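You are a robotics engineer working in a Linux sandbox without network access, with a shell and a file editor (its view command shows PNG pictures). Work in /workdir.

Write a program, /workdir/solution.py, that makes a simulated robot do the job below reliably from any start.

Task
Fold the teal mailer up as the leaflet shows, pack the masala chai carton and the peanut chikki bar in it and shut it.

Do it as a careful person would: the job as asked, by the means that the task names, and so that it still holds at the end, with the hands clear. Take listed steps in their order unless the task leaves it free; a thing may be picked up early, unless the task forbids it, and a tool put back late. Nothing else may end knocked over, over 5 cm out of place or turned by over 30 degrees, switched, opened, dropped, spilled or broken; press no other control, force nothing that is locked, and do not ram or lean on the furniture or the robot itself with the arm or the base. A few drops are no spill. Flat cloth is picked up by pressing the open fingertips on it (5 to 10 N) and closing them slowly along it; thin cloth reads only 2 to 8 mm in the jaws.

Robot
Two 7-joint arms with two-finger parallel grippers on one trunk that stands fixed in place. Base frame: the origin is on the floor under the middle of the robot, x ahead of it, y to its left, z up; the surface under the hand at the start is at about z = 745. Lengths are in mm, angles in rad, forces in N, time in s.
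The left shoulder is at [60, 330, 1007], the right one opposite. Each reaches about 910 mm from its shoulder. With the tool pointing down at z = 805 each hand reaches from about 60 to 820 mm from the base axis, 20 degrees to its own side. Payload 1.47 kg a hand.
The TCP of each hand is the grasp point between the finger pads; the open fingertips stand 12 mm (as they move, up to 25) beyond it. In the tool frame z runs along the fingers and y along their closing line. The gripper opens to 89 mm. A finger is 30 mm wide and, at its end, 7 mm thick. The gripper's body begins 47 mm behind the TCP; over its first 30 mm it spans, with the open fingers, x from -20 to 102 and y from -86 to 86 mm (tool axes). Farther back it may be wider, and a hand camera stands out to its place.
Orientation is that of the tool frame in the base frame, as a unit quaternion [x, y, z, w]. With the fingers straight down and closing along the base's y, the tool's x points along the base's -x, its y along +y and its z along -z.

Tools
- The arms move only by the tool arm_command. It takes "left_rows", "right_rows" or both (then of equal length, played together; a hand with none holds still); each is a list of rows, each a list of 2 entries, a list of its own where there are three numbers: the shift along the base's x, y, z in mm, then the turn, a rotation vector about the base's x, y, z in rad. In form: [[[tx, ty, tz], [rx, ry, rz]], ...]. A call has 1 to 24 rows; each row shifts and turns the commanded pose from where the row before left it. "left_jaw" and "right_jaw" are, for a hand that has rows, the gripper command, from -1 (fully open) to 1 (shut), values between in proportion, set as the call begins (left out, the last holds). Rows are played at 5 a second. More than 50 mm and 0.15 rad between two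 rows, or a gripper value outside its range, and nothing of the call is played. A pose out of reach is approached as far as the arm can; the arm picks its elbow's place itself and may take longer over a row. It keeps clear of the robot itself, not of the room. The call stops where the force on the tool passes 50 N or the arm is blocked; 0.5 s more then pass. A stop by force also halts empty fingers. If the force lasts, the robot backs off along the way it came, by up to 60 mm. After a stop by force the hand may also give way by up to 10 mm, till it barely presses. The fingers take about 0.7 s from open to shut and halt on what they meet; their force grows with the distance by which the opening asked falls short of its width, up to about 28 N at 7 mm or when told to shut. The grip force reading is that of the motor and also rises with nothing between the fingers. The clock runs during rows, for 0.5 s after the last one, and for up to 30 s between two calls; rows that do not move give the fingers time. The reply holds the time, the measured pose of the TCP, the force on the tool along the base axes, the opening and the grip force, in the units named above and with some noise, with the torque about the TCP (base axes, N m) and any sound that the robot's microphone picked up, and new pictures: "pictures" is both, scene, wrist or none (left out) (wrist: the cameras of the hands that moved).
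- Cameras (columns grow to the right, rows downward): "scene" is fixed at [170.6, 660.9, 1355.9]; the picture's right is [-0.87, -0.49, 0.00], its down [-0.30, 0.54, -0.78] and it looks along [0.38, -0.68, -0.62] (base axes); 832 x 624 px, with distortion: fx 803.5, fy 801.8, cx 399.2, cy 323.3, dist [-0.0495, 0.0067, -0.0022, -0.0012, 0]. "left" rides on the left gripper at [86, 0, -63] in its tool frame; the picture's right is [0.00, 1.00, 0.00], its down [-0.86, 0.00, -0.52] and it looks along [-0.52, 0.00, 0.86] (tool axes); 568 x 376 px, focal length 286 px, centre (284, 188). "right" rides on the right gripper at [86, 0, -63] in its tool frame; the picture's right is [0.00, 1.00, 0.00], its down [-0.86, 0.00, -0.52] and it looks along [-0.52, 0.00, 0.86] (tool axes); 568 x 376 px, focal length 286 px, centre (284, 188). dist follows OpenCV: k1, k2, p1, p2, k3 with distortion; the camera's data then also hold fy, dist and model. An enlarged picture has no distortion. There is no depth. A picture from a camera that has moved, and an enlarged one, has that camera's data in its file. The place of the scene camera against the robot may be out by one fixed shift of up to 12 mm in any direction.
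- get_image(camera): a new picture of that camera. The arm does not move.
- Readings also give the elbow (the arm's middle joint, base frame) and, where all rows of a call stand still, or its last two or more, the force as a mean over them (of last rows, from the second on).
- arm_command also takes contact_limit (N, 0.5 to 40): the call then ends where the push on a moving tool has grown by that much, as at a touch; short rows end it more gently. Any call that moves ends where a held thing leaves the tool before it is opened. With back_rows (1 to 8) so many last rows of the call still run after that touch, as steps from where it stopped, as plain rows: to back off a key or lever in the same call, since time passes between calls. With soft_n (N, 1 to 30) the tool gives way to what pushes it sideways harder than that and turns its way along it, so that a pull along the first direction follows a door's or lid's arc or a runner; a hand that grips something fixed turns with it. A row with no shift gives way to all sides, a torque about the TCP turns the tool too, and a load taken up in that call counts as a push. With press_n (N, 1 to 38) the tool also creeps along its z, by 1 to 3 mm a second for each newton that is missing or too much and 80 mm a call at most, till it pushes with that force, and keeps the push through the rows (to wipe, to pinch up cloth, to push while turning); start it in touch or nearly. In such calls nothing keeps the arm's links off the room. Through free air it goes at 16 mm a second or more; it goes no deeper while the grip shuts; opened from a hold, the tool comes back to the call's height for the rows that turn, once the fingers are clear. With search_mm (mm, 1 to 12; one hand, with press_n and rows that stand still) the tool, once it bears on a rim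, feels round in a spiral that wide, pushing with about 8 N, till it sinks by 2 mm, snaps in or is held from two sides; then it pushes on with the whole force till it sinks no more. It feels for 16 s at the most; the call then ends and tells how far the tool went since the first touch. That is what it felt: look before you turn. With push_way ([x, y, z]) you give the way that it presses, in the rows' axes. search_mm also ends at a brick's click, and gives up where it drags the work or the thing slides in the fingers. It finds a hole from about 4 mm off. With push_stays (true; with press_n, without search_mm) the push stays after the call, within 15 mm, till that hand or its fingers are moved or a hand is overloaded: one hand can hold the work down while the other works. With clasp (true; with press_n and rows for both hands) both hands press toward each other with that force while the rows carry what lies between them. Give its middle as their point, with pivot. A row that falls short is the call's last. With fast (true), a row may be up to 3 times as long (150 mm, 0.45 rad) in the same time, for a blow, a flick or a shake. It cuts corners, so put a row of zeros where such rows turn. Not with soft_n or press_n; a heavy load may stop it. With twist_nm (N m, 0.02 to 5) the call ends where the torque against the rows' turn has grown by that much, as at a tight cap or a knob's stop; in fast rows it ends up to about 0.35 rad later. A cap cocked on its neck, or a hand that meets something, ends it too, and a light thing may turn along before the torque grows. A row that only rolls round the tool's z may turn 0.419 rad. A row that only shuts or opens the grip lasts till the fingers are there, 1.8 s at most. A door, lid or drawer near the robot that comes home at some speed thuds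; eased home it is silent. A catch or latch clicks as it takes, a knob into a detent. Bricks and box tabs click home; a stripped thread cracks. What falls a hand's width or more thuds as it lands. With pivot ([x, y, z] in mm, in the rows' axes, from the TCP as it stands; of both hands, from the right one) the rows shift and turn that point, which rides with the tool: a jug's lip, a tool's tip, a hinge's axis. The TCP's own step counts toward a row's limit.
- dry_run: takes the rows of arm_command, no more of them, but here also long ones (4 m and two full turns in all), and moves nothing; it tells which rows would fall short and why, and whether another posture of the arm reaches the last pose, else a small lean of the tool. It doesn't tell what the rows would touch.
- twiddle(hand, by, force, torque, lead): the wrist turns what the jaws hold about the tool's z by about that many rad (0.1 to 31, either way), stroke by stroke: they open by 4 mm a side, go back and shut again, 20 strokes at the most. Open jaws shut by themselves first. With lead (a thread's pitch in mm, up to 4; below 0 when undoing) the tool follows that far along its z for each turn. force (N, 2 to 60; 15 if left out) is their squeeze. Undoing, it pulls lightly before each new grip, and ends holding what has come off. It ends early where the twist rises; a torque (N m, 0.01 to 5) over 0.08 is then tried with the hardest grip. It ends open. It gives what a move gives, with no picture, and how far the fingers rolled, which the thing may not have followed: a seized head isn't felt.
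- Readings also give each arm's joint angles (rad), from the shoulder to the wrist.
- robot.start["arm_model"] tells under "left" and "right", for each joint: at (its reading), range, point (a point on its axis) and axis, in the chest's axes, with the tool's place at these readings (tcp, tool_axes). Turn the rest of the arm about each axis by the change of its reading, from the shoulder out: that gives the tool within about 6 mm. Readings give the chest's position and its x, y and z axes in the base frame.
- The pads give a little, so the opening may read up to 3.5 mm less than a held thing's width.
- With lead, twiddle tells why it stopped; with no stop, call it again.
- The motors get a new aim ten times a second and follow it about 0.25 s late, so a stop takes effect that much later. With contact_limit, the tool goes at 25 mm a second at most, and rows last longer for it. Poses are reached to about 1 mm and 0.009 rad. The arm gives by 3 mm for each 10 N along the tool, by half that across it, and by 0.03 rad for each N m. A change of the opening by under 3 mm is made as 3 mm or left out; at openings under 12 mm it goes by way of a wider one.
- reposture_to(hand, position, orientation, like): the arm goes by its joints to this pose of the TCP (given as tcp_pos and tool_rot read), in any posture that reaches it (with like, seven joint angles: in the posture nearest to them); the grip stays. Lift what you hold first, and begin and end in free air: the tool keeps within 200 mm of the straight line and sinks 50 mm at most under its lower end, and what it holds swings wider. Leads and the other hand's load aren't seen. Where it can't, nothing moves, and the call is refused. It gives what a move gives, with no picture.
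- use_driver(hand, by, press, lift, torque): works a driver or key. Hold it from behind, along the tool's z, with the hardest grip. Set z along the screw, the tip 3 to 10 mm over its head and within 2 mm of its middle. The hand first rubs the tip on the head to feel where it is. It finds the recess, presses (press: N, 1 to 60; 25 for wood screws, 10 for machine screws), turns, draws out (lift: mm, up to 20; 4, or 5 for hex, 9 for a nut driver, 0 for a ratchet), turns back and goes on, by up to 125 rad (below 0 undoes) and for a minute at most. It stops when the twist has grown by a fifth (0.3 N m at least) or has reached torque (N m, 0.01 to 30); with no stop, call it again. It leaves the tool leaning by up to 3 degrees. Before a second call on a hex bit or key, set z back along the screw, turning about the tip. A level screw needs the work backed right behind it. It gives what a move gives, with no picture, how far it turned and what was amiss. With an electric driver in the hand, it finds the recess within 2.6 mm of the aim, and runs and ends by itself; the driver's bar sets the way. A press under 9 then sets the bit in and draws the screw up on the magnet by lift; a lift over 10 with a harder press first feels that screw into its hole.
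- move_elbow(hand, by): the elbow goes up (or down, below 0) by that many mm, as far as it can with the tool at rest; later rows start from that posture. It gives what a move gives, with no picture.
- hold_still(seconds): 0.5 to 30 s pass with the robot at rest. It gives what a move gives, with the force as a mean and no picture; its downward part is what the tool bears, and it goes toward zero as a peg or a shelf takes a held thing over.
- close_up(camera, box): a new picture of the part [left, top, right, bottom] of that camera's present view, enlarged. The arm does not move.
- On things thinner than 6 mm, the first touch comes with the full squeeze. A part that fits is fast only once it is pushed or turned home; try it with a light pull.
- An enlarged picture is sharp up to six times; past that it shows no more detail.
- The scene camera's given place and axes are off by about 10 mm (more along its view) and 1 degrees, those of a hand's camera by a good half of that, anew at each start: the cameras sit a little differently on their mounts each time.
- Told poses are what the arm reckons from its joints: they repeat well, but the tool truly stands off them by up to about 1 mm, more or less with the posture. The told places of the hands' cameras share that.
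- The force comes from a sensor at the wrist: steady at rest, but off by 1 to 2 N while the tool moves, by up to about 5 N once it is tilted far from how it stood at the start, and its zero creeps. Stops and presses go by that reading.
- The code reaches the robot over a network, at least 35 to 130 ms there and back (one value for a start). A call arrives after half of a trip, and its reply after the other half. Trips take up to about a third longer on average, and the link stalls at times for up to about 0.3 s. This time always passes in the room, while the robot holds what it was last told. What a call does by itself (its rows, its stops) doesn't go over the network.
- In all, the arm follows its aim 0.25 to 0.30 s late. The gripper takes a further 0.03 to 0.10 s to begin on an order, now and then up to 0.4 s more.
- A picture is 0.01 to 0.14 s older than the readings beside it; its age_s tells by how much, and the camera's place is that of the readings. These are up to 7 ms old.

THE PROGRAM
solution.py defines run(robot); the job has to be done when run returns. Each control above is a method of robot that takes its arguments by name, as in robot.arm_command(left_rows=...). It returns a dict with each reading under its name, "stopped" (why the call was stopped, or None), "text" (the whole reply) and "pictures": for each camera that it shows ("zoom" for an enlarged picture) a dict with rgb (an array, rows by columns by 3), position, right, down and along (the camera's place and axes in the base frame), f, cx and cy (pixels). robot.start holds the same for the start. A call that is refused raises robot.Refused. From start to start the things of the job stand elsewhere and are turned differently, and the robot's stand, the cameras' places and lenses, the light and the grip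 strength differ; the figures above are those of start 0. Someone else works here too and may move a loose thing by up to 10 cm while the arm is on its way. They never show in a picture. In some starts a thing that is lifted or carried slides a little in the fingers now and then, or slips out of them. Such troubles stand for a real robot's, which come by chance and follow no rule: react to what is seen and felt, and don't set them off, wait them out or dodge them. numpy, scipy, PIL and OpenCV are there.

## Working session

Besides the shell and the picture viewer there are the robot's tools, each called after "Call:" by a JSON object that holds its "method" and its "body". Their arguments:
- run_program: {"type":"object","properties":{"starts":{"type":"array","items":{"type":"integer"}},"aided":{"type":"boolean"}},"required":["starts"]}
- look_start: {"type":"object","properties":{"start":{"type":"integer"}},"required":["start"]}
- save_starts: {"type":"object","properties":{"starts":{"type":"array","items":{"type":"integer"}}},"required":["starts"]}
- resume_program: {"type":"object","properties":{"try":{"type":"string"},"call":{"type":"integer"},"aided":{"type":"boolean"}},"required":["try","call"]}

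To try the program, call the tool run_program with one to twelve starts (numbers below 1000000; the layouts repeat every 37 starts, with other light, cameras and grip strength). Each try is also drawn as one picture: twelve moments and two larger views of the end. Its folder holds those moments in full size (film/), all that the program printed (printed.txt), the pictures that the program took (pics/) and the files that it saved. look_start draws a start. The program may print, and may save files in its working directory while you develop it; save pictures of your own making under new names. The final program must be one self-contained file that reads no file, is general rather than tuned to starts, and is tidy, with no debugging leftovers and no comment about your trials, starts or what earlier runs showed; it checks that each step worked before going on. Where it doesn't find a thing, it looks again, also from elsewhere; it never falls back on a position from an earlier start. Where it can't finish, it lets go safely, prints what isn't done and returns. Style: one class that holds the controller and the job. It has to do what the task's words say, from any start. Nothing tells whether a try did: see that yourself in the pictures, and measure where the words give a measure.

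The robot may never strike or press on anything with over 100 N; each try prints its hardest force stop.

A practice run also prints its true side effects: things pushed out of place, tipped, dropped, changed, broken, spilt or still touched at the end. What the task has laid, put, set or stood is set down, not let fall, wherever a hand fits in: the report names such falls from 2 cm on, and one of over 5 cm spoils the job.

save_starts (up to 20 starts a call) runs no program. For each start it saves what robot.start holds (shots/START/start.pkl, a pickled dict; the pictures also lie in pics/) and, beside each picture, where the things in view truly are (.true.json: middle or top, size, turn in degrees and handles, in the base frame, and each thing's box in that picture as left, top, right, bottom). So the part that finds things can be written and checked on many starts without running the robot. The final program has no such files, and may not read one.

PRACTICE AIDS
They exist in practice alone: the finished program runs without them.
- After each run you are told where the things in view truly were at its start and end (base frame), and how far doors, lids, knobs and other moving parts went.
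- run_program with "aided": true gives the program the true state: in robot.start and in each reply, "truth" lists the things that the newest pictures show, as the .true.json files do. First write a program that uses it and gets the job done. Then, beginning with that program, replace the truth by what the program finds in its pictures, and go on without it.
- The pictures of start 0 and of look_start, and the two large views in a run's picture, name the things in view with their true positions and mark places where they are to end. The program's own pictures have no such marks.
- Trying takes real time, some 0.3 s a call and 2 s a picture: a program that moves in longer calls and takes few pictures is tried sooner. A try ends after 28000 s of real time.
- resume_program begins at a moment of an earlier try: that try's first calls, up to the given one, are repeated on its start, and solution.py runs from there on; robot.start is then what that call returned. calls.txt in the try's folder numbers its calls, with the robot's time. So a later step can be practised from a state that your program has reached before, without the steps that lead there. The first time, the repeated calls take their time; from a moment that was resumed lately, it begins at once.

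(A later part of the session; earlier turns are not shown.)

View /workdir/v/a.png

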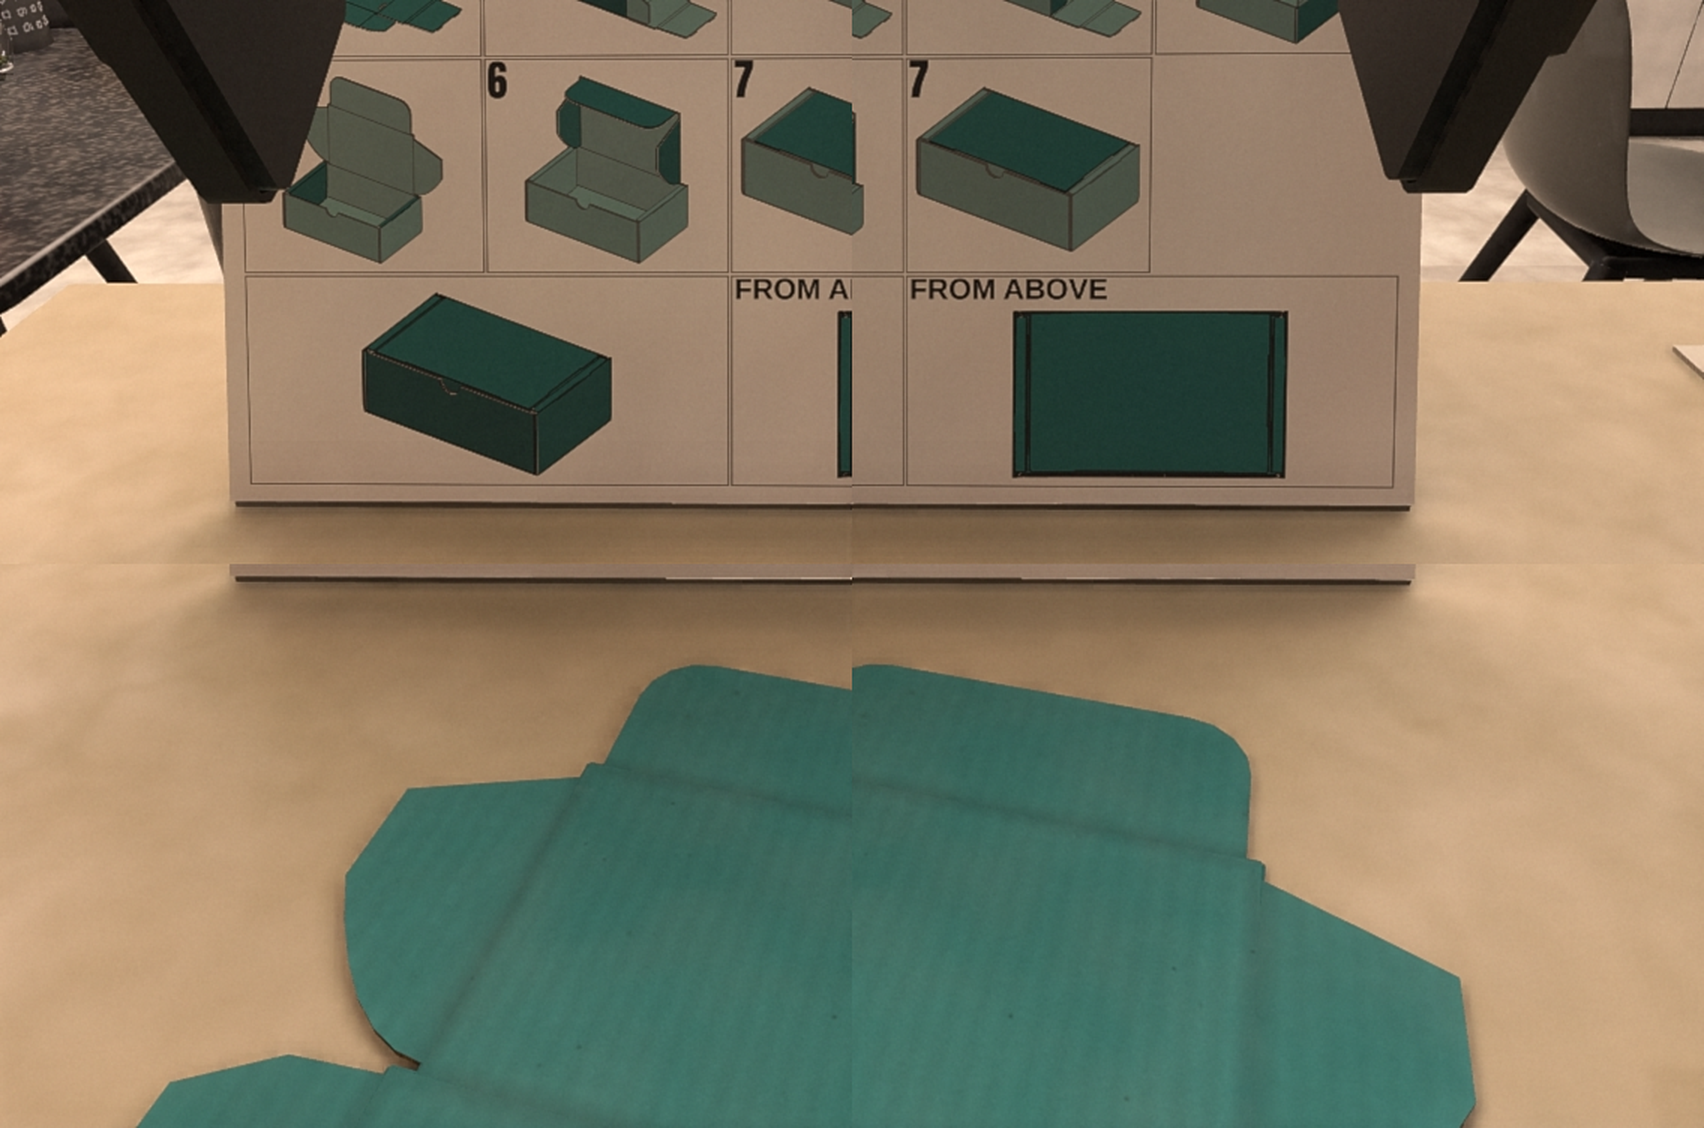

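View /workdir/v/b.png

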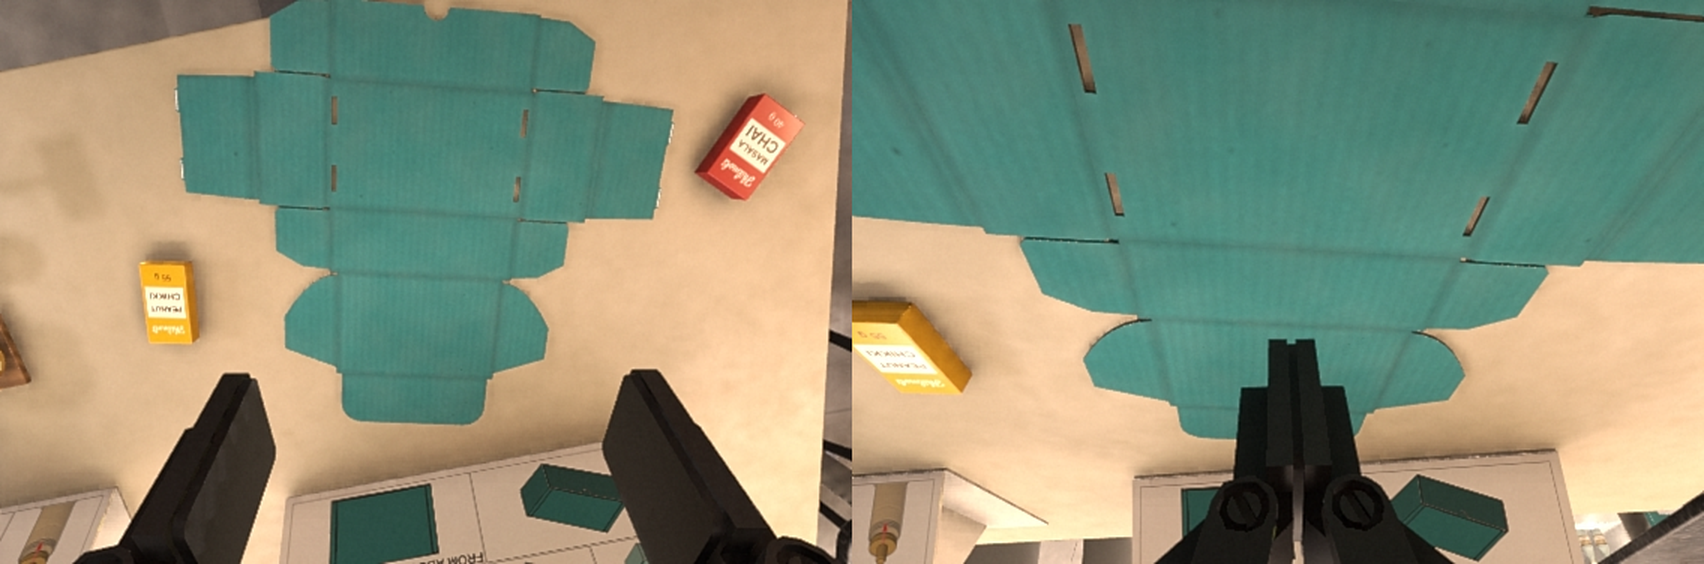

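```bash
cd /workdir && cat > geo.py <<'EOF'
import json,numpy as np,collections
acc=collections.defaultdict(list)
for s in range(37):
    th={}
    for c in ['scene','left','right']:
        for t in json.load(open(f'shots/{s}/pics/000_{c}.true.json'))['things']:
            th[t['name']]=t
    m=th['teal mailer']; c=np.array(m['centre'][:2]); a=np.radians(m['yaw'])
    # refine yaw from walls
    if 'teal mailer left inner wall' in th and 'teal mailer right inner wall' in th:
        d=np.array(th['teal mailer right inner wall']['handles'][0][:2])-np.array(th['teal mailer left inner wall']['handles'][0][:2]); a=np.arctan2(d[1],d[0])
    else: continue
    R=np.array([[np.cos(a),np.sin(a)],[-np.sin(a),np.cos(a)]])
    for n,t in th.items():
        if 'moves' in t:
            acc[n].append(np.r_[R@(np.array(t['pivot'][:2])-c),t['pivot'][2],R@(np.array(t['centre'][:2])-c),R@(np.array(t.get('handles',[t['centre']])[0][:2])-c),R@np.array(t['axis'][:2]),t['shut_open']])
for n,v in sorted(acc.items()): print(n,len(v),np.round(np.mean(v,0),1))
EOF
python3 geo.py
cat > rect.py <<'EOF'
import pickle,numpy as np,cv2
from PIL import Image
o=pickle.load(open('runs/003_start0/out.pkl','rb'))
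p=o['b']['pictures']['left']
a=np.radians(-104.4); c=np.array([467,63.3])
S=3
X,Y=np.meshgrid(np.arange(-250,250,1/S),np.arange(310,-140,-1/S))
P=np.stack([c[0]+X*np.cos(a)-Y*np.sin(a),c[1]+X*np.sin(a)+Y*np.cos(a),X*0+748],-1)-p['position']
z=P@p['along']; u=P@p['right']/z*p['f']+p['cx']; v=P@p['down']/z*p['f']+p['cy']
im=cv2.remap(p['rgb'],u.astype('f'),v.astype('f'),cv2.INTER_CUBIC)
for x in range(-250,250,50): cv2.line(im,((x+250)*S,0),((x+250)*S,1350),(255,255,255),1)
for y in range(-100,310,50): cv2.line(im,(0,(310-y)*S),(1500,(310-y)*S),(255,255,255),1)
Image.fromarray(im).save('v/a.png')
EOF
python3 rect.py
```

```text
teal mailer back wall 11 [-2.00e-01  5.66e+01  7.46e+02 -1.00e-01  8.82e+01 -1.00e-01  8.82e+01
  1.00e+00  0.00e+00  9.00e+01  0.00e+00]
teal mailer front wall 15 [-2.00e-01 -5.64e+01  7.46e+02 -1.00e-01 -8.78e+01 -1.00e-01 -8.78e+01
 -1.00e+00  0.00e+00  9.00e+01  0.00e+00]
teal mailer left back ear 13 [ -90.1   88.7  746.  -115.1   86.7 -134.6   82.8   -0.     1.    90.
    0. ]
teal mailer left front ear 17 [ -89.9  -88.7  746.  -115.   -86.6 -134.4  -82.7    0.     1.    90.
    0. ]
teal mailer left inner wall 19 [-1.631e+02 -0.000e+00  7.460e+02 -1.942e+02 -1.000e-01 -2.175e+02
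 -0.000e+00  0.000e+00  1.000e+00  9.000e+01  0.000e+00]
teal mailer left lid wing 7 [ -82.3  172.7  746.  -105.4  174.6 -128.3  186.    -0.     1.    90.
    0. ]
teal mailer left outer wall 18 [-9.340e+01  0.000e+00  7.460e+02 -1.249e+02  2.000e-01 -1.249e+02
  2.000e-01  0.000e+00  1.000e+00  9.000e+01  0.000e+00]
teal mailer left wall top 18 [-1.562e+02 -0.000e+00  7.460e+02 -1.598e+02 -1.000e-01 -1.598e+02
 -1.000e-01  0.000e+00  1.000e+00  9.000e+01  0.000e+00]
teal mailer lid 3 [-2.000e-01  1.198e+02  7.460e+02 -4.000e-01  1.746e+02 -4.000e-01
  1.746e+02  1.000e+00 -0.000e+00  9.000e+01  0.000e+00]
teal mailer right back ear 14 [ 90.   88.8 746.  114.9  86.5 134.2  82.6  -0.   -1.   90.    0. ]
teal mailer right front ear 19 [ 89.8 -88.8 746.  115.  -86.6 134.4 -82.8  -0.   -1.   90.    0. ]
teal mailer right inner wall 19 [163.    0.  746.  194.1  -0.  217.4  -0.   -0.   -1.   90.    0. ]
teal mailer right lid wing 6 [ 82.2 172.7 746.  105.4 174.8 127.9 186.2  -0.   -1.   90.    0. ]
teal mailer right outer wall 19 [ 9.34e+01  1.00e-01  7.46e+02  1.25e+02  0.00e+00  1.25e+02  0.00e+00
 -0.00e+00 -1.00e+00  9.00e+01  0.00e+00]
teal mailer right wall top 19 [ 1.563e+02  1.000e-01  7.460e+02  1.599e+02  0.000e+00  1.599e+02
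  0.000e+00 -0.000e+00 -1.000e+00  9.000e+01  0.000e+00]
teal mailer tuck flap 2 [-0.000e+00  2.294e+02  7.460e+02 -8.000e-01  2.571e+02 -1.000e-01
  2.771e+02  1.000e+00  0.000e+00  9.000e+01  0.000e+00]
```

View /workdir/v/a.png

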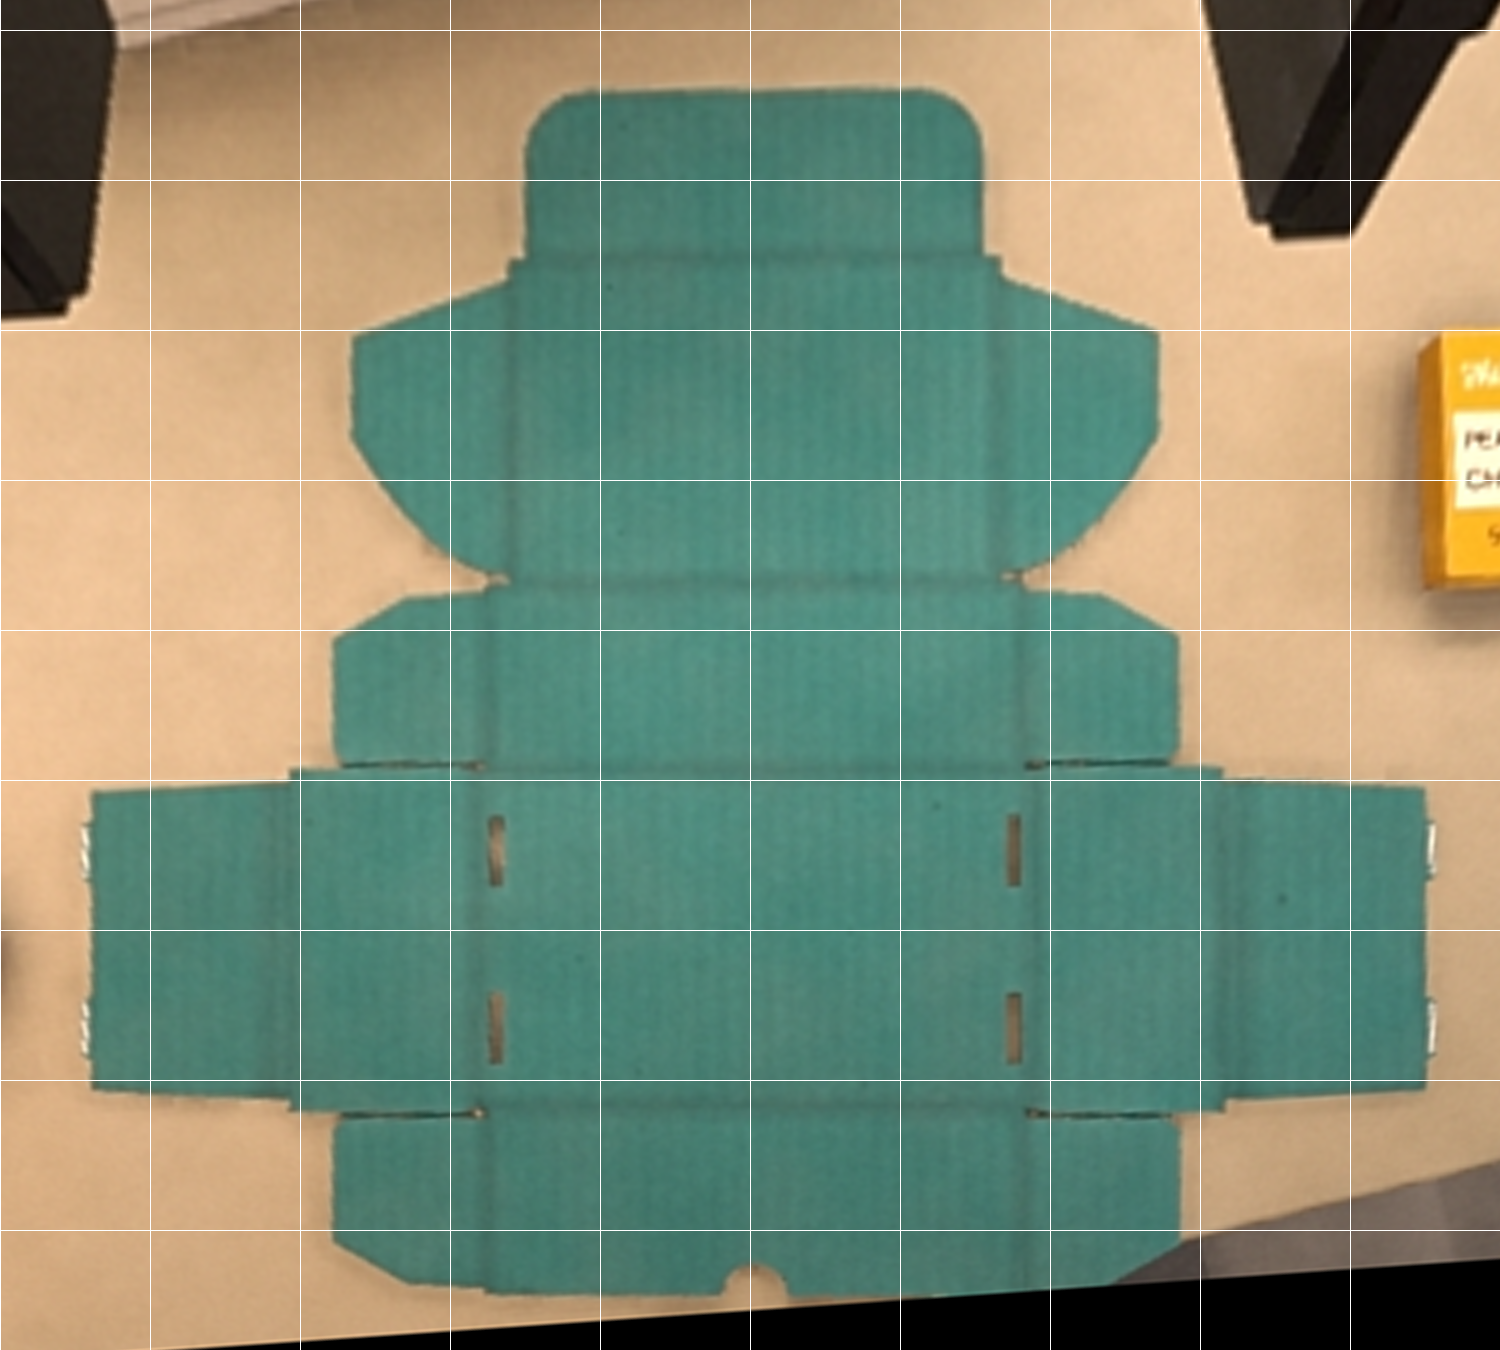

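```bash
cd /workdir && cat > lib.py <<'EOF'
import numpy as np, cv2, pickle, time
from scipy.spatial.transform import Rotation as Rot
np.set_printoptions(precision=1,suppress=True,linewidth=200)
L,R_='left','right'
HANDS=(L,R_)
rad=np.radians
def rot(v): return Rot.from_rotvec(np.asarray(v,float)).as_matrix()
def rv(R): return Rot.from_matrix(R).as_rotvec()
def rz(a): return rot([0,0,rad(a)])
def tiplen(w): return np.sqrt(55**2-(w/2-9)**2)-29.9
def ori(cam,lean=0,toward=0):
    """camera side azimuth (deg, mailer frame); hand leans (body goes) toward azimuth"""
    R=rz(cam)@np.array([[1,0,0],[0,-1,0],[0,0,-1.]])
    return rot(rad(lean)*np.array([-np.sin(rad(toward)),np.cos(rad(toward)),0]))@R
SHORT={'front wall':'F','back wall':'B','lid':'lid','tuck flap':'flap'}
for sd in('left','right'):
    for k,v in {'outer wall':'O','wall top':'T','inner wall':'I','front ear':'fe','back ear':'be','lid wing':'w'}.items(): SHORT[sd+' '+k]=sd[0]+v
class Ctl:
    def __init__(s,robot):
        s.r=robot; s.last=robot.start
        s.cmd={h:s.pose(h) for h in HANDS}
        s.w={h:s.last[h+'_opening'] for h in HANDS}
        s.T={}; s.note(robot.start); s.frame()
    def note(s,r):
        s.now=[]
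        for t in r.get('truth',[]): s.T[t['name']]=t; s.now.append(t['name'])
    def frame(s):
        m=s.T['teal mailer']; s.o=np.array(m['centre'][:2]+[745.]); s.M=rz(m['yaw'])
    def pose(s,h):
        return np.array(s.last[h+'_tcp_pos'],float),Rot.from_quat(s.last[h+'_tool_rot']).as_matrix()
    def tcp(s,tip,O,w=0,off=(0,0,0)):
        R=s.M@O
        return s.o+s.M@np.array(tip,float)-R@(np.array([0,0,tiplen(w)])+off),R
    def tip(s,h):
        p,R=s.pose(h); return s.M.T@(p+R[:,2]*tiplen(max(0,s.last[h+'_opening']))-s.o)
    def force(s,h): return s.M.T@np.array(s.last[h+'_wrist_force'])
    def run(s,paths,step=45,astep=0.14,jaw={},**kw):
        n=max(len(v) for v in paths.values()); rows={h:[] for h in paths}
        for i in range(n):
            seg={}
            for h,v in paths.items():
                p,R=v[min(i,len(v)-1)]; p0,R0=s.cmd[h]
                seg[h]=(p-p0,rv(R@R0.T)); s.cmd[h]=(p,R)
            k=int(max(max(1,np.ceil(np.linalg.norm(d)/step),np.ceil(np.linalg.norm(w)/astep)) for d,w in seg.values()))
            for h,(d,w) in seg.items(): rows[h]+=[[list(map(float,d/k)),list(map(float,w/k))]]*k
        for h,w in jaw.items(): kw[h+'_jaw']=float(np.clip(1-2*w/88.9,-1,1)); s.w[h]=w
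        tot=len(rows[h]); pics=kw.pop('pictures',None)
        for i in range(0,tot,24):
            k2=dict(kw)
            if pics and i+24>=tot: k2['pictures']=pics
            s.last=s.r.arm_command(**{h+'_rows':rows[h][i:i+24] for h in rows},**k2); s.note(s.last)
            extra=[l for l in s.last['text'].split('\n') if not l.startswith(('clock','left_','right_','chest')) and 'joints allow' not in l]
            if extra: print('   !',extra)
            if s.last['stopped'] or 'out of reach' in s.last['text'] or 'press_n' in kw:
                for h in rows: s.cmd[h]=s.pose(h)
                if s.last['stopped']: break
        return s.last
    def go(s,h,tip,O,w=None,off=(0,0,0),**kw):
        if w is not None: kw['jaw']={h:w}
        else: w=s.w[h]
        return s.run({h:[s.tcp(tip,O,w,off)]},**kw)
    def path(s,h,pts,off=(0,0,0),w=None,**kw):
        if w is not None: kw['jaw']={h:w}
        else: w=s.w[h]
        return s.run({h:[s.tcp(t,O,w,off) for t,O in pts]},**kw)
    def angles(s):
        return ' '.join(f"{SHORT[n[12:]]}={s.T[n]['now']:.0f}" for n in sorted(s.now) if n[12:] in SHORT and abs(s.T[n]['now'])>0.6)
    def say(s,tag,hs=HANDS):
        m=s.T['teal mailer']
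        print(tag,f"t={s.last['clock']}",*[f"{h[0]}:{s.tip(h)} F{s.force(h)} w{s.last[h+'_opening']}" for h in hs],'|',s.angles(),'|',m['centre'],m['yaw'],m['tilt'])
EOF
cat > mk.sh <<'EOF'
#!/bin/bash
cat lib.py - > solution.py
EOF
chmod +x mk.sh
./mk.sh <<'EOF'
def run(robot):
    c=Ctl(robot)
    OL=ori(-90,15,180); OR=ori(-90)
    c.run({L:[c.tcp([-40,0,60],OL,0)],R_:[c.tcp([245,0,60],OR,0)]},jaw={L:0,R_:0},pictures='scene'); c.say('above')
    c.go(L,[-40,0,12],OL); c.say('l')
    c.go(L,[-40,0,-5],OL,step=2,contact_limit=10); c.say('l touch')
    c.run({L:[c.cmd[L]]*3}); c.say('l still')
    c.run({L:[c.cmd[L]]*6},press_n=20,push_stays=True); c.say('l press')
    c.go(R_,[245,0,8],OR); c.say('r')
    c.go(R_,[245,0,-5],OR,step=1,contact_limit=3); c.say('r touch')
    c.run({R_:[c.cmd[R_]]*3}); c.say('r still')
    z=c.tip(R_)[2]
    c.go(R_,[245,0,z+1],OR); c.say('r up')
    c.go(R_,[220,0,z+1],OR,step=1.5,contact_limit=4); c.say('r edge')
    x=c.tip(R_)[0]
    for a in range(5,65,5):
        c.go(R_,[x-0.7-62*(1-np.cos(rad(a))),0,z+1+62*np.sin(rad(a))],OR,step=3,pictures='scene' if a in(30,60) else None); c.say(f'arc {a}',[R_])
    c.go(R_,[260,0,60],OR,pictures='both'); c.say('away')
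    robot.hold_still(seconds=5); c.run({R_:[c.cmd[R_]]*3}); c.say('later')
EOF
cat > last.sh <<'EOF'
#!/bin/bash
d=$(ls -d runs/* | tail -1); echo $d; cat $d/printed.txt | cut -c1-${1:-260}
EOF
chmod +x last.sh
```

```text
(no output)
```

Call:
{"method": "run_program", "body": {"starts": [0], "aided": true}}

```text
start 0: the program ran to its end; ended at 38 s after 25 calls; force stops 0; side effects: gift box is still touched; picture: runs/004_start0/film.png
truly, at the start (base frame, mm): teal mailer middle [467.0, 63.0, 746.0], turned -104.0 degrees; masala chai carton middle [522.0, 356.0, 755.0], turned -132.0 degrees; teal mailer inside top [471.0, 62.0, 748.0], turned -104.0 degrees; peanut chikki bar middle [559.0, -212.0, 753.0], turned -103.0 degrees; teal mailer right wall top middle [427.0, -91.0, 746.0], turned to 0.0 degrees (shut 90.0, open 0.0); teal mailer right inner wall middle [418.0, -124.0, 746.0], turned to 0.0 degrees (shut 90.0, open 0.0); teal mailer right outer wall middle [436.0, -58.0, 746.0], turned to -0.0 degrees (shut 90.0, open 0.0); teal mailer right back ear middle [522.0, -69.0, 746.0], turned to 0.0 degrees (shut 90.0, open 0.0); teal mailer left front ear middle [412.0, 196.0, 746.0], turned to -0.0 degrees (shut 90.0, open 0.0); teal mailer right front ear middle [354.0, -26.0, 746.0], turned to -0.0 degrees (shut 90.0, open 0.0); teal mailer left wall top middle [507.0, 218.0, 746.0], turned to 0.0 degrees (shut 90.0, open 0.0); teal mailer left outer wall middle [498.0, 185.0, 746.0], turned to -0.0 degrees (shut 90.0, open 0.0); teal mailer left inner wall middle [515.0, 251.0, 746.0], turned to 0.0 degrees (shut 90.0, open 0.0); teal mailer right lid wing middle [610.0, -82.0, 746.0], turned to 0.0 degrees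 (shut 90.0, open 0.0); teal mailer front wall middle [382.0, 85.0, 746.0], turned to 0.0 degrees (shut 90.0, open 0.0); teal mailer back wall middle [552.0, 41.0, 746.0], turned to -0.0 degrees (shut 90.0, open 0.0)
truly, at the end (base frame, mm): teal mailer middle [468.0, 62.0, 746.0], turned -105.0 degrees; masala chai carton middle [522.0, 356.0, 755.0], turned -132.0 degrees; teal mailer inside top [472.0, 61.0, 748.0], turned -105.0 degrees; peanut chikki bar middle [559.0, -212.0, 753.0], turned -103.0 degrees; teal mailer left outer wall middle [499.0, 183.0, 747.0], turned to 0.0 degrees (shut 90.0, open 0.0); teal mailer back wall middle [553.0, 40.0, 746.0], turned to 0.0 degrees (shut 90.0, open 0.0); teal mailer front wall middle [383.0, 84.0, 747.0], turned to 0.0 degrees (shut 90.0, open 0.0); teal mailer right inner wall middle [419.0, -126.0, 747.0], turned to 0.0 degrees (shut 90.0, open 0.0); teal mailer left back ear middle [581.0, 151.0, 747.0], turned to 0.0 degrees (shut 90.0, open 0.0); teal mailer left front ear middle [413.0, 195.0, 747.0], turned to 0.0 degrees (shut 90.0, open 0.0); teal mailer left wall top middle [508.0, 217.0, 747.0], turned to -0.0 degrees (shut 90.0, open 0.0); teal mailer right wall top middle [428.0, -93.0, 747.0], turned to -0.0 degrees (shut 90.0, open 0.0); teal mailer left inner wall middle [517.0, 250.0, 747.0], turned to -0.0 degrees (shut 90.0, open 0.0); teal mailer right outer wall middle [437.0, -59.0, 747.0], turned to 0.0 degrees (shut 90.0, open 0.0); teal mailer lid middle [637.0, 18.0, 746.0], turned to -0.0 degrees (shut 90.0, open 0.0); teal mailer right back ear middle [523.0, -71.0, 747.0], turned to 0.0 degrees (shut 90.0, open 0.0)
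truly, parts that move: teal mailer right wall top turns from 90 (shut) to 0 (open) degrees: 0 at the start, 0 to 0 on the way, -0 at the end; teal mailer right inner wall turns from 90 (shut) to 0 (open) degrees: 0 at the start, 0 to 0 on the way, 0 at the end; teal mailer right outer wall turns from 90 (shut) to 0 (open) degrees: -0 at the start, -0 to -0 on the way, 0 at the end; teal mailer right back ear turns from 90 (shut) to 0 (open) degrees: 0 at the start, 0 to 0 on the way, 0 at the end; teal mailer left front ear turns from 90 (shut) to 0 (open) degrees: -0 at the start, -0 to -0 on the way, 0 at the end; teal mailer right front ear turns from 90 (shut) to 0 (open) degrees: -0 at the start, -0 to -0 on the way, 0 at the end; teal mailer left wall top turns from 90 (shut) to 0 (open) degrees: 0 at the start, 0 to 0 on the way, -0 at the end; teal mailer left outer wall turns from 90 (shut) to 0 (open) degrees: -0 at the start, -0 to -0 on the way, 0 at the end
0 r:[245.2  -0.3  60. ] F[-0.2  0.4  0.5] w0.0 |  | [468.0, 62.0, 746.0] -104.0 0
r t=10.4 l:[-39.1   2.    2.6] F[-4.4 -5.3 19.6] w0.0 r:[244.7  -0.1   8.4] F[-0.4  0.3  0.4] w0.0 |  | [468.0, 62.0, 746.0] -104.0 0
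   ! ["stopped in row 11 (right hand): the force on the tool changed by as much as was asked; the commanded pose now lies on the row's line, as far along as the tool got"]
r touch t=13.1 l:[-39.2   2.1   2.6] F[-4.6 -5.2 19.4] w0.0 r:[244.7  -0.7  -0.1] F[-0.1 -0.   0.1] w0.0 |  | [468.0, 62.0, 746.0] -104.0 0
r still t=14.3 l:[-39.2   2.1   2.6] F[-4.6 -5.  19.3] w0.0 r:[244.7  -0.7   0. ] F[-0.1  0.1  0. ] w0.0 |  | [468.0, 62.0, 746.0] -104.0 0
r up t=15.1 l:[-39.2   2.1   2.6] F[-4.3 -4.4 18.3] w0.0 r:[245.3   0.4   0.8] F[0.1 0.  0.2] w0.0 |  | [468.0, 62.0, 746.0] -104.0 0
   ! ["stopped in row 13 (right hand): the force on the tool changed by as much as was asked; the commanded pose now lies on the row's line, as far along as the tool got"]
r edge t=18.2 l:[-39.1   2.1   2.6] F[-4.4 -4.8 19. ] w0.0 r:[228.3   1.4   2.5] F[-1.4 -0.3  3.2] w0.0 |  | [468.0, 62.0, 746.0] -105.0 0
arc 5 t=19.2 r:[228.9  -0.9   4.8] F[0.1 0.2 0.1] w0.0 |  | [468.0, 62.0, 746.0] -105.0 0
arc 10 t=20.2 r:[228.7  -0.8  10.2] F[-0.2  0.1  0.4] w0.0 |  | [468.0, 62.0, 746.0] -105.0 0
arc 15 t=21.2 r:[228.   -0.6  15.5] F[-0.3  0.   0.2] w0.0 |  | [468.0, 62.0, 746.0] -105.0 0
arc 20 t=22.2 r:[225.6  -0.2  21. ] F[-0.1 -0.   0. ] w0.0 |  | [468.0, 62.0, 746.0] -105.0 0
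arc 25 t=23.1 r:[223.8  -0.5  25.9] F[-0.1  0.2 -0.1] w0.0 |  | [468.0, 62.0, 746.0] -105.0 0
arc 30 t=24.1 r:[221.   -0.1  30.7] F[ 0.1 -0.1  0. ] w0.0 |  | [468.0, 62.0, 746.0] -105.0 0
arc 35 t=25.1 r:[217.9  -0.2  35.5] F[-0.3  0.   0. ] w0.0 |  | [468.0, 62.0, 746.0] -105.0 0
arc 40 t=26.1 r:[214.5  -0.3  39.3] F[-0.1 -0.   0.2] w0.0 |  | [468.0, 62.0, 746.0] -105.0 0
arc 45 t=27.1 r:[210.8  -0.5  43.2] F[0.3 0.2 0.3] w0.0 |  | [468.0, 62.0, 746.0] -105.0 0
arc 50 t=28.1 r:[206.9  -0.5  47. ] F[0.  0.  0.4] w0.0 |  | [468.0, 62.0, 746.0] -105.0 0
arc 55 t=29.1 r:[203.   -0.7  50. ] F[-0.1  0.2  0. ] w0.0 |  | [468.0, 62.0, 746.0] -105.0 0
arc 60 t=30.1 r:[198.4  -0.9  52.7] F[0. 0. 0.] w0.0 |  | [468.0, 62.0, 746.0] -105.0 0
away t=31.2 l:[-39.    2.2   2.6] F[-4.6 -4.8 19.3] w0.0 r:[261.8  -0.5  58.1] F[-0.   0.1  0.1] w0.0 |  | [468.0, 62.0, 746.0] -105.0 0
later t=38.0 l:[-38.9   2.3   2.6] F[-4.1 -4.4 18.8] w0.0 r:[262.   -0.8  58.2] F[-0.1 -0.   0. ] w0.0 |  | [468.0, 62.0, 746.0] -105.0 0
```

```bash
cd /workdir && ./last.sh
```

```text
runs/004_start0
above t=3.2 l:[-40.3   0.7  59.8] F[0.2 0.5 0.3] w0.0 r:[245.2   0.2  59.8] F[-0.1  0.1  0.3] w0.0 |  | [467.0, 63.0, 746.0] -104.0 0
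l t=4.2 l:[-39.6  -0.1  12.3] F[0.1 0.3 0.2] w0.0 r:[245.1  -0.1  59.9] F[-0.3  0.4  0.4] w0.0 |  | [467.0, 63.0, 746.0] -104.0 0
   ! ["stopped in row 8 (left hand): the force on the tool changed by as much as was asked; the commanded pose now lies on the row's line, as far along as the tool got"]
l touch t=6.4 l:[-40.2   1.    3.8] F[-0.1 -0.1  2.1] w0.0 r:[245.1  -0.1  59.9] F[-0.   0.2  0.3] w0.0 |  | [467.0, 63.0, 746.0] -104.0 0
l still t=7.6 l:[-40.2   1.    3.8] F[0.1 0.5 2. ] w0.0 r:[245.1  -0.1  59.9] F[-0.1 -0.   0.4] w0.0 |  | [467.0, 63.0, 746.0] -104.0 0
l press t=9.4 l:[-39.3   1.8   2.6] F[-5.1 -5.7 19.7] w0.0 r:[245.2  -0.3  60. ] F[-0.2  0.4  0.5] w0.0 |  | [468.0, 62.0, 746.0] -104.0 0
r t=10.4 l:[-39.1   2.    2.6] F[-4.4 -5.3 19.6] w0.0 r:[244.7  -0.1   8.4] F[-0.4  0.3  0.4] w0.0 |  | [468.0, 62.0, 746.0] -104.0 0
   ! ["stopped in row 11 (right hand): the force on the tool changed by as much as was asked; the commanded pose now lies on the row's line, as far along as the tool got"]
r touch t=13.1 l:[-39.2   2.1   2.6] F[-4.6 -5.2 19.4] w0.0 r:[244.7  -0.7  -0.1] F[-0.1 -0.   0.1] w0.0 |  | [468.0, 62.0, 746.0] -104.0 0
r still t=14.3 l:[-39.2   2.1   2.6] F[-4.6 -5.  19.3] w0.0 r:[244.7  -0.7   0. ] F[-0.1  0.1  0. ] w0.0 |  | [468.0, 62.0, 746.0] -104.0 0
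r up t=15.1 l:[-39.2   2.1   2.6] F[-4.3 -4.4 18.3] w0.0 r:[245.3   0.4   0.8] F[0.1 0.  0.2] w0.0 |  | [468.0, 62.0, 746.0] -104.0 0
   ! ["stopped in row 13 (right hand): the force on the tool changed by as much as was asked; the commanded pose now lies on the row's line, as far along as the tool got"]
r edge t=18.2 l:[-39.1   2.1   2.6] F[-4.4 -4.8 19. ] w0.0 r:[228.3   1.4   2.5] F[-1.4 -0.3  3.2] w0.0 |  | [468.0, 62.0, 746.0] -105.0 0
arc 5 t=19.2 r:[228.9  -0.9   4.8] F[0.1 0.2 0.1] w0.0 |  | [468.0, 62.0, 746.0] -105.0 0
arc 10 t=20.2 r:[228.7  -0.8  10.2] F[-0.2  0.1  0.4] w0.0 |  | [468.0, 62.0, 746.0] -105.0 0
arc 15 t=21.2 r:[228.   -0.6  15.5] F[-0.3  0.   0.2] w0.0 |  | [468.0, 62.0, 746.0] -105.0 0
arc 20 t=22.2 r:[225.6  -0.2  21. ] F[-0.1 -0.   0. ] w0.0 |  | [468.0, 62.0, 746.0] -105.0 0
arc 25 t=23.1 r:[223.8  -0.5  25.9] F[-0.1  0.2 -0.1] w0.0 |  | [468.0, 62.0, 746.0] -105.0 0
arc 30 t=24.1 r:[221.   -0.1  30.7] F[ 0.1 -0.1  0. ] w0.0 |  | [468.0, 62.0, 746.0] -105.0 0
arc 35 t=25.1 r:[217.9  -0.2  35.5] F[-0.3  0.   0. ] w0.0 |  | [468.0, 62.0, 746.0] -105.0 0
arc 40 t=26.1 r:[214.5  -0.3  39.3] F[-0.1 -0.   0.2] w0.0 |  | [468.0, 62.0, 746.0] -105.0 0
arc 45 t=27.1 r:[210.8  -0.5  43.2] F[0.3 0.2 0.3] w0.0 |  | [468.0, 62.0, 746.0] -105.0 0
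arc 50 t=28.1 r:[206.9  -0.5  47. ] F[0.  0.  0.4] w0.0 |  | [468.0, 62.0, 746.0] -105.0 0
arc 55 t=29.1 r:[203.   -0.7  50. ] F[-0.1  0.2  0. ] w0.0 |  | [468.0, 62.0, 746.0] -105.0 0
arc 60 t=30.1 r:[198.4  -0.9  52.7] F[0. 0. 0.] w0.0 |  | [468.0, 62.0, 746.0] -105.0 0
away t=31.2 l:[-39.    2.2   2.6] F[-4.6 -4.8 19.3] w0.0 r:[261.8  -0.5  58.1] F[-0.   0.1  0.1] w0.0 |  | [468.0, 62.0, 746.0] -105.0 0
later t=38.0 l:[-38.9   2.3   2.6] F[-4.1 -4.4 18.8] w0.0 r:[262.   -0.8  58.2] F[-0.1 -0.   0. ] w0.0 |  | [468.0, 62.0, 746.0] -105.0 0
```

```bash
cd /workdir && python3 - <<'EOF'
s=open('lib.py').read()
s=s.replace("""        n=max(len(v) for v in paths.values()); rows={h:[] for h in paths}
""","""        n=max(len(v) for v in paths.values()); rows={h:[] for h in paths}
        for h in paths:
            if s.dirty.get(h) and np.linalg.norm(s.last[h+'_wrist_force'])<1.0: s.cmd[h]=s.pose(h); s.dirty[h]=False
""")
s=s.replace("s.T={}; s.note","s.dirty={}; s.t0=time.time(); s.T={}; s.note")
s=s.replace("for h in rows: s.cmd[h]=s.pose(h)\n","for h in rows: s.cmd[h]=s.pose(h); s.dirty[h]=True\n")
s=s.replace("and 'joints allow' not in l]","and 'joints allow' not in l and 'as was asked' not in l]")
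s=s.replace("""    def angles(s):""","""    def still(s,h,n=2,**kw):
        s.last=s.r.arm_command(**{h+'_rows':[[[0,0,0],[0,0,0]]]*n},**kw); s.note(s.last); return s.last
    def hold(s,h,xy,O,w=0,n=20,z=3):
        s.go(h,[*xy,z+6],O,w); s.go(h,[*xy,z+0.5],O,step=3)
        s.still(h,8,press_n=n,push_stays=True,push_way=[0,0,-1]); s.cmd[h]=s.pose(h); s.dirty[h]=True
    def angles(s):""")
open('lib.py','w').write(s)
EOF
./mk.sh <<'EOF'
def run(robot):
    c=Ctl(robot); out={}
    # look at the right gripper with the left camera
    Rl=rot([-1.0,0,0])@rz(90)@np.array([[1,0,0],[0,-1,0],[0,0,-1.]])
    Rl=rz(0)@rot([-0.9,0,0])@rz(180)@np.array([[1,0,0],[0,-1,0],[0,0,-1.]])
    Rl=rot([-0.95,0,0])@rz(270)@np.array([[1,0,0],[0,-1,0],[0,0,-1.]])
    D=rz(180)@np.array([[1,0,0],[0,-1,0],[0,0,-1.]])
    c.run({L:[(np.array([400,240,1050.]),rz(90)@D)]})
    Rl=rot([-1.3,0,0])@rz(90)@D
    print(Rl)
    c.run({L:[(np.array([430,60,1000.]),rot([-0.9,0,0])@rz(20)@D)],R_:[(np.array([430,-120,900.]),D)]},pictures='both')
    print(time.time()-c.t0)
    OL=ori(-90,15,180)
    c.run({L:[c.tcp([-40,0,150],OL,0)],R_:[c.tcp([0,-200,150],ori(-90),0)]},jaw={L:0,R_:0})
    c.hold(L,[-40,0],OL); c.say('hold')
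    print(time.time()-c.t0)
    def probe(tag,O,w,off,y=0,x0=236,zz=0.3):
        c.go(R_,[x0,y,30],O,w,off=off); c.still(R_); c.cmd[R_]=c.pose(R_)
        c.go(R_,[x0,y,5],O,off=off)
        c.go(R_,[x0,y,-6],O,off=off,step=1,contact_limit=2)
        p,R=c.pose(R_); q=c.M.T@(p+R@(np.array([0,0,tiplen(w)])+off)-c.o)
        z=q[2]+zz
        c.still(R_); c.cmd[R_]=c.pose(R_)
        c.go(R_,[x0,y,z],O,off=off); f0=c.force(R_)
        log=[]
        for x in (227,225,224,223,222):
            c.go(R_,[x,y,z],O,off=off,step=2); p,R=c.pose(R_); q=c.M.T@(p+R@(np.array([0,0,tiplen(w)])+off)-c.o)
            log.append(f"{q[[0,2]]}{c.force(R_)[[0,2]]}")
            if c.force(R_)[0]>5: break
        print(tag,round(z,1),f0,*log)
        c.go(R_,[x-0.3,y,z+8],O,off=off,step=1.5); c.say('   up',[R_])
        c.go(R_,[x0,y,30],O,off=off)
    probe('A flat',ori(-90),0,(0,-7,0))
    probe('B out',ori(-90,12,0),0,(0,-7,0))
    probe('C in',ori(-90,12,180),0,(0,-7,0))
    print(ori(-90))
    probe('D pad',ori(-90,8,0),60,(0,-30,0))
    print(time.time()-c.t0)
EOF
python3 -c "
exec(open('/workdir/lib.py').read()); print(ori(-90)); print(ori(-90,12,0))"
```

```text
[[ 0. -1.  0.]
 [-1. -0.  0.]
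 [ 0.  0. -1.]]
[[ 0.  -1.  -0.2]
 [-1.  -0.   0. ]
 [-0.   0.2 -1. ]]
```

```bash
cd /workdir && sed -i 's/(0,-7,0))/(0,7,0))/' solution.py
```

```text
(no output)
```

Call:
{"method": "run_program", "body": {"starts": [0], "aided": true}}

```text
start 0: the program ran to its end; ended at 72 s after 58 calls; force stops 0; side effects: gift box is still touched; picture: runs/005_start0/film.png
truly, at the start (base frame, mm): teal mailer middle [467.0, 63.0, 746.0], turned -104.0 degrees; masala chai carton middle [522.0, 356.0, 755.0], turned -132.0 degrees; teal mailer inside top [471.0, 62.0, 748.0], turned -104.0 degrees; peanut chikki bar middle [559.0, -212.0, 753.0], turned -103.0 degrees; teal mailer right wall top middle [427.0, -91.0, 746.0], turned to 0.0 degrees (shut 90.0, open 0.0); teal mailer right inner wall middle [418.0, -124.0, 746.0], turned to 0.0 degrees (shut 90.0, open 0.0); teal mailer right outer wall middle [436.0, -58.0, 746.0], turned to -0.0 degrees (shut 90.0, open 0.0); teal mailer right back ear middle [522.0, -69.0, 746.0], turned to 0.0 degrees (shut 90.0, open 0.0); teal mailer left front ear middle [412.0, 196.0, 746.0], turned to -0.0 degrees (shut 90.0, open 0.0); teal mailer right front ear middle [354.0, -26.0, 746.0], turned to -0.0 degrees (shut 90.0, open 0.0); teal mailer left wall top middle [507.0, 218.0, 746.0], turned to 0.0 degrees (shut 90.0, open 0.0); teal mailer left outer wall middle [498.0, 185.0, 746.0], turned to -0.0 degrees (shut 90.0, open 0.0); teal mailer left inner wall middle [515.0, 251.0, 746.0], turned to 0.0 degrees (shut 90.0, open 0.0); teal mailer right lid wing middle [610.0, -82.0, 746.0], turned to 0.0 degrees (shut 90.0, open 0.0); teal mailer front wall middle [382.0, 85.0, 746.0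], turned to 0.0 degrees (shut 90.0, open 0.0); teal mailer back wall middle [552.0, 41.0, 746.0], turned to -0.0 degrees (shut 90.0, open 0.0)
truly, at the end (base frame, mm): teal mailer middle [468.0, 63.0, 746.0], turned -105.0 degrees; masala chai carton middle [522.0, 356.0, 755.0], turned -132.0 degrees; teal mailer inside top [472.0, 62.0, 748.0], turned -105.0 degrees; peanut chikki bar middle [559.0, -212.0, 753.0], turned -103.0 degrees; teal mailer right inner wall middle [419.0, -125.0, 748.0], turned to 1.3 degrees (shut 90.0, open 0.0); teal mailer right wall top middle [428.0, -92.0, 747.0], turned to 1.1 degrees (shut 90.0, open 0.0); teal mailer left outer wall middle [499.0, 184.0, 747.0], turned to 0.0 degrees (shut 90.0, open 0.0); teal mailer right outer wall middle [436.0, -58.0, 747.0], turned to 0.1 degrees (shut 90.0, open 0.0); teal mailer back wall middle [553.0, 41.0, 746.0], turned to 0.0 degrees (shut 90.0, open 0.0); teal mailer front wall middle [383.0, 85.0, 747.0], turned to 0.0 degrees (shut 90.0, open 0.0); teal mailer left back ear middle [581.0, 152.0, 747.0], turned to 0.0 degrees (shut 90.0, open 0.0); teal mailer left front ear middle [413.0, 196.0, 747.0], turned to 0.0 degrees (shut 90.0, open 0.0); teal mailer left wall top middle [508.0, 217.0, 747.0], turned to -0.0 degrees (shut 90.0, open 0.0); teal mailer right back ear middle [523.0, -70.0, 747.0], turned to 0.0 degrees (shut 90.0, open 0.0); teal mailer right front ear middle [355.0, -27.0, 747.0], turned to 0.0 degrees (shut 90.0, open 0.0); teal mailer left inner wall middle [517.0, 251.0, 747.0], turned to -0.0 degrees (shut 90.0, open 0.0)
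truly, parts that move: teal mailer right wall top turns from 90 (shut) to 0 (open) degrees: 0 at the start, 0 to 2 on the way, 1.1 at the end; teal mailer right inner wall turns from 90 (shut) to 0 (open) degrees: 0 at the start, 0 to 1.9 on the way, 1.3 at the end; teal mailer right outer wall turns from 90 (shut) to 0 (open) degrees: -0 at the start, -0 to 3.5 on the way, 0.1 at the end; teal mailer right back ear turns from 90 (shut) to 0 (open) degrees: 0 at the start, 0 to 0 on the way, 0 at the end; teal mailer left front ear turns from 90 (shut) to 0 (open) degrees: -0 at the start, -0 to -0 on the way, 0 at the end; teal mailer right front ear turns from 90 (shut) to 0 (open) degrees: -0 at the start, -0 to -0 on the way, 0 at the end; teal mailer left wall top turns from 90 (shut) to 0 (open) degrees: 0 at the start, 0 to 0 on the way, -0 at the end; teal mailer left outer wall turns from 90 (shut) to 0 (open) degrees: -0 at the start, -0 to -0 on the way, 0 at the end
[[-0.  -1.   0. ]
 [-0.3  0.  -1. ]
 [ 1.  -0.  -0.3]]
9.453591108322144
hold t=12.7 l:[-39.2   0.9   2.8] F[-2.  -6.3 19.7] w0.0 r:[   0.2 -199.8  150.4] F[0.1 0.2 0.4] w0.0 |  | [467.0, 63.0, 746.0] -105.0 0
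23.6388521194458
A flat 0.2 [-0.1  0.3  0.2] [226.8   0.2][0.  0.3] [224.8   0.6][-0.1  0.5] [223.7  -0.2][0.4 1. ] [223.6   0. ][0.9 0.4] [223.3   0. ][2.6 0. ]
   up t=28.6 r:[230.   -0.2   7.5] F[2.3 1.  0.3] w0.0 | rI=1 rO=2 rT=1 | [468.0, 63.0, 746.0] -105.0 0
B out 2.9 [-0.4 -0.1  0.2] [228.1   2.8][-0.4  0. ] [225.4   2.6][-0.1  0.4] [225.1   2.9][-0.2  0.1] [223.4   2.3][0.8 2.2] [222.7   2.2][1.7 0.1]
   up t=42.1 r:[229.4  -0.6   8.9] F[ 0.8 -0.  -0.1] w0.0 | rI=1 rO=4 rT=2 | [468.0, 63.0, 746.0] -105.0 0
C in -0.4 [ 0.3 -0.2  0.1] [227.1  -0.5][ 0.  -0.1] [225.   -0.6][-0.   0.3] [224.2  -0.4][1.6 0.3] [224.1  -0.5][3.3 0.4] [224.   -0.7][5.3 1.2]
   up t=56.7 r:[230.4  -0.3   8.1] F[3.3 0.7 0.2] w0.0 | rI=2 rO=2 rT=2 | [468.0, 63.0, 746.0] -105.0 0
[[ 0. -1.  0.]
 [-1. -0.  0.]
 [ 0.  0. -1.]]
D pad 1.1 [-0.  -0.4  1.1] [227.7   1.4][0.2 0.4] [224.4   0.6][0.3 0.2] [224.3   0.7][0.2 0. ] [223.8   0.9][2.4 0.2] [223.4   0.9][3.2 0.1]
   up t=70.7 r:[193.5  -0.   12.4] F[3.3 1.  0.2] w60.8 | rI=1 rO=3 rT=2 | [468.0, 63.0, 746.0] -105.0 0
235.06960773468018
```

```bash
cd /workdir && ./mk.sh <<'EOF'
def run(robot):
    c=Ctl(robot)
    OL=ori(-90,20,170)
    c.run({L:[c.tcp([-45,20,60],OL,0)],R_:[c.tcp([40,-130,60],ori(0,6,-90),30)]},jaw={L:0,R_:30},pictures='scene')
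    c.hold(L,[-45,20],OL); c.say('hold')
    O=ori(0,6,-90); print(O)
    off=(0,15,0)   # tool y = -Y : outer finger at +y
    c.go(R_,[40,-126,4],O,off=off)
    c.go(R_,[40,-126,0.8],O,off=off,step=2)
    c.go(R_,[40,-118,0.8],O,off=off,step=2); c.say('edge',[R_])
    def pt(a,r): return [40,-56.5-r*np.cos(rad(a))-1.5*np.sin(rad(a)),1.5+r*np.sin(rad(a))-1.5*np.cos(rad(a))]
    c.path(R_,[(np.add(pt(a,61),[0,0,0.8]),O) for a in range(3,31,3)],off=off); c.say('30',[R_])
    c.go(R_,[40,-125,31],O,off=off,step=4); c.say('rel',[R_])
    c.go(R_,[40,-125,3],O,off=off,step=15)
    c.go(R_,[40,-116,3],O,off=off,step=3); c.say('under',[R_])
    c.path(R_,[(np.add(pt(a,58),[0,0,0]),O) for a in range(10,61,5)],off=off); c.say('60',[R_])
    c.go(R_,[40,-125,25],O,off=off,step=10); c.say('rel',[R_])
    for A in (90,105,120):
        c.path(R_,[([40,-110,35],O),(pt(A-10,50),O),(pt(A,50),O)],off=off,step=8); c.say(f'{A}',[R_])
        c.still(R_,3); c.say('  still',[R_])
        c.go(R_,pt(60,50),O,off=off,step=10); c.say('rel',[R_])
        print(time.time()-c.t0)
    c.go(R_,[40,-85,100],O,off=off,pictures='scene'); c.say('up',[R_])
    # side
    O=ori(-90,6,0); off=(0,-15,0)
    c.path(R_,[([230,0,100],O),([230,0,5],O)],off=off)
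    c.go(R_,[230,0,0.8],O,off=off,step=2)
    c.go(R_,[222.5,0,0.8],O,off=off,step=2); c.say('edge',[R_])
    for A in (10,20,30,45,60,75,90):
        c.path(R_,[([93.4+128.5*np.cos(rad(a))+1.5*np.sin(rad(a)),0,0.8+128.5*np.sin(rad(a))-max(0,a-30)*0.3],O) for a in np.linspace(A-(10 if A<=30 else 15),A,6)[1:]],off=off); c.say(f'side {A}',[R_])
    c.go(R_,[200,0,100],O,off=off,step=15,pictures='scene'); c.say('rel')
    print(time.time()-c.t0)
EOF
```

```text
(no output)
```

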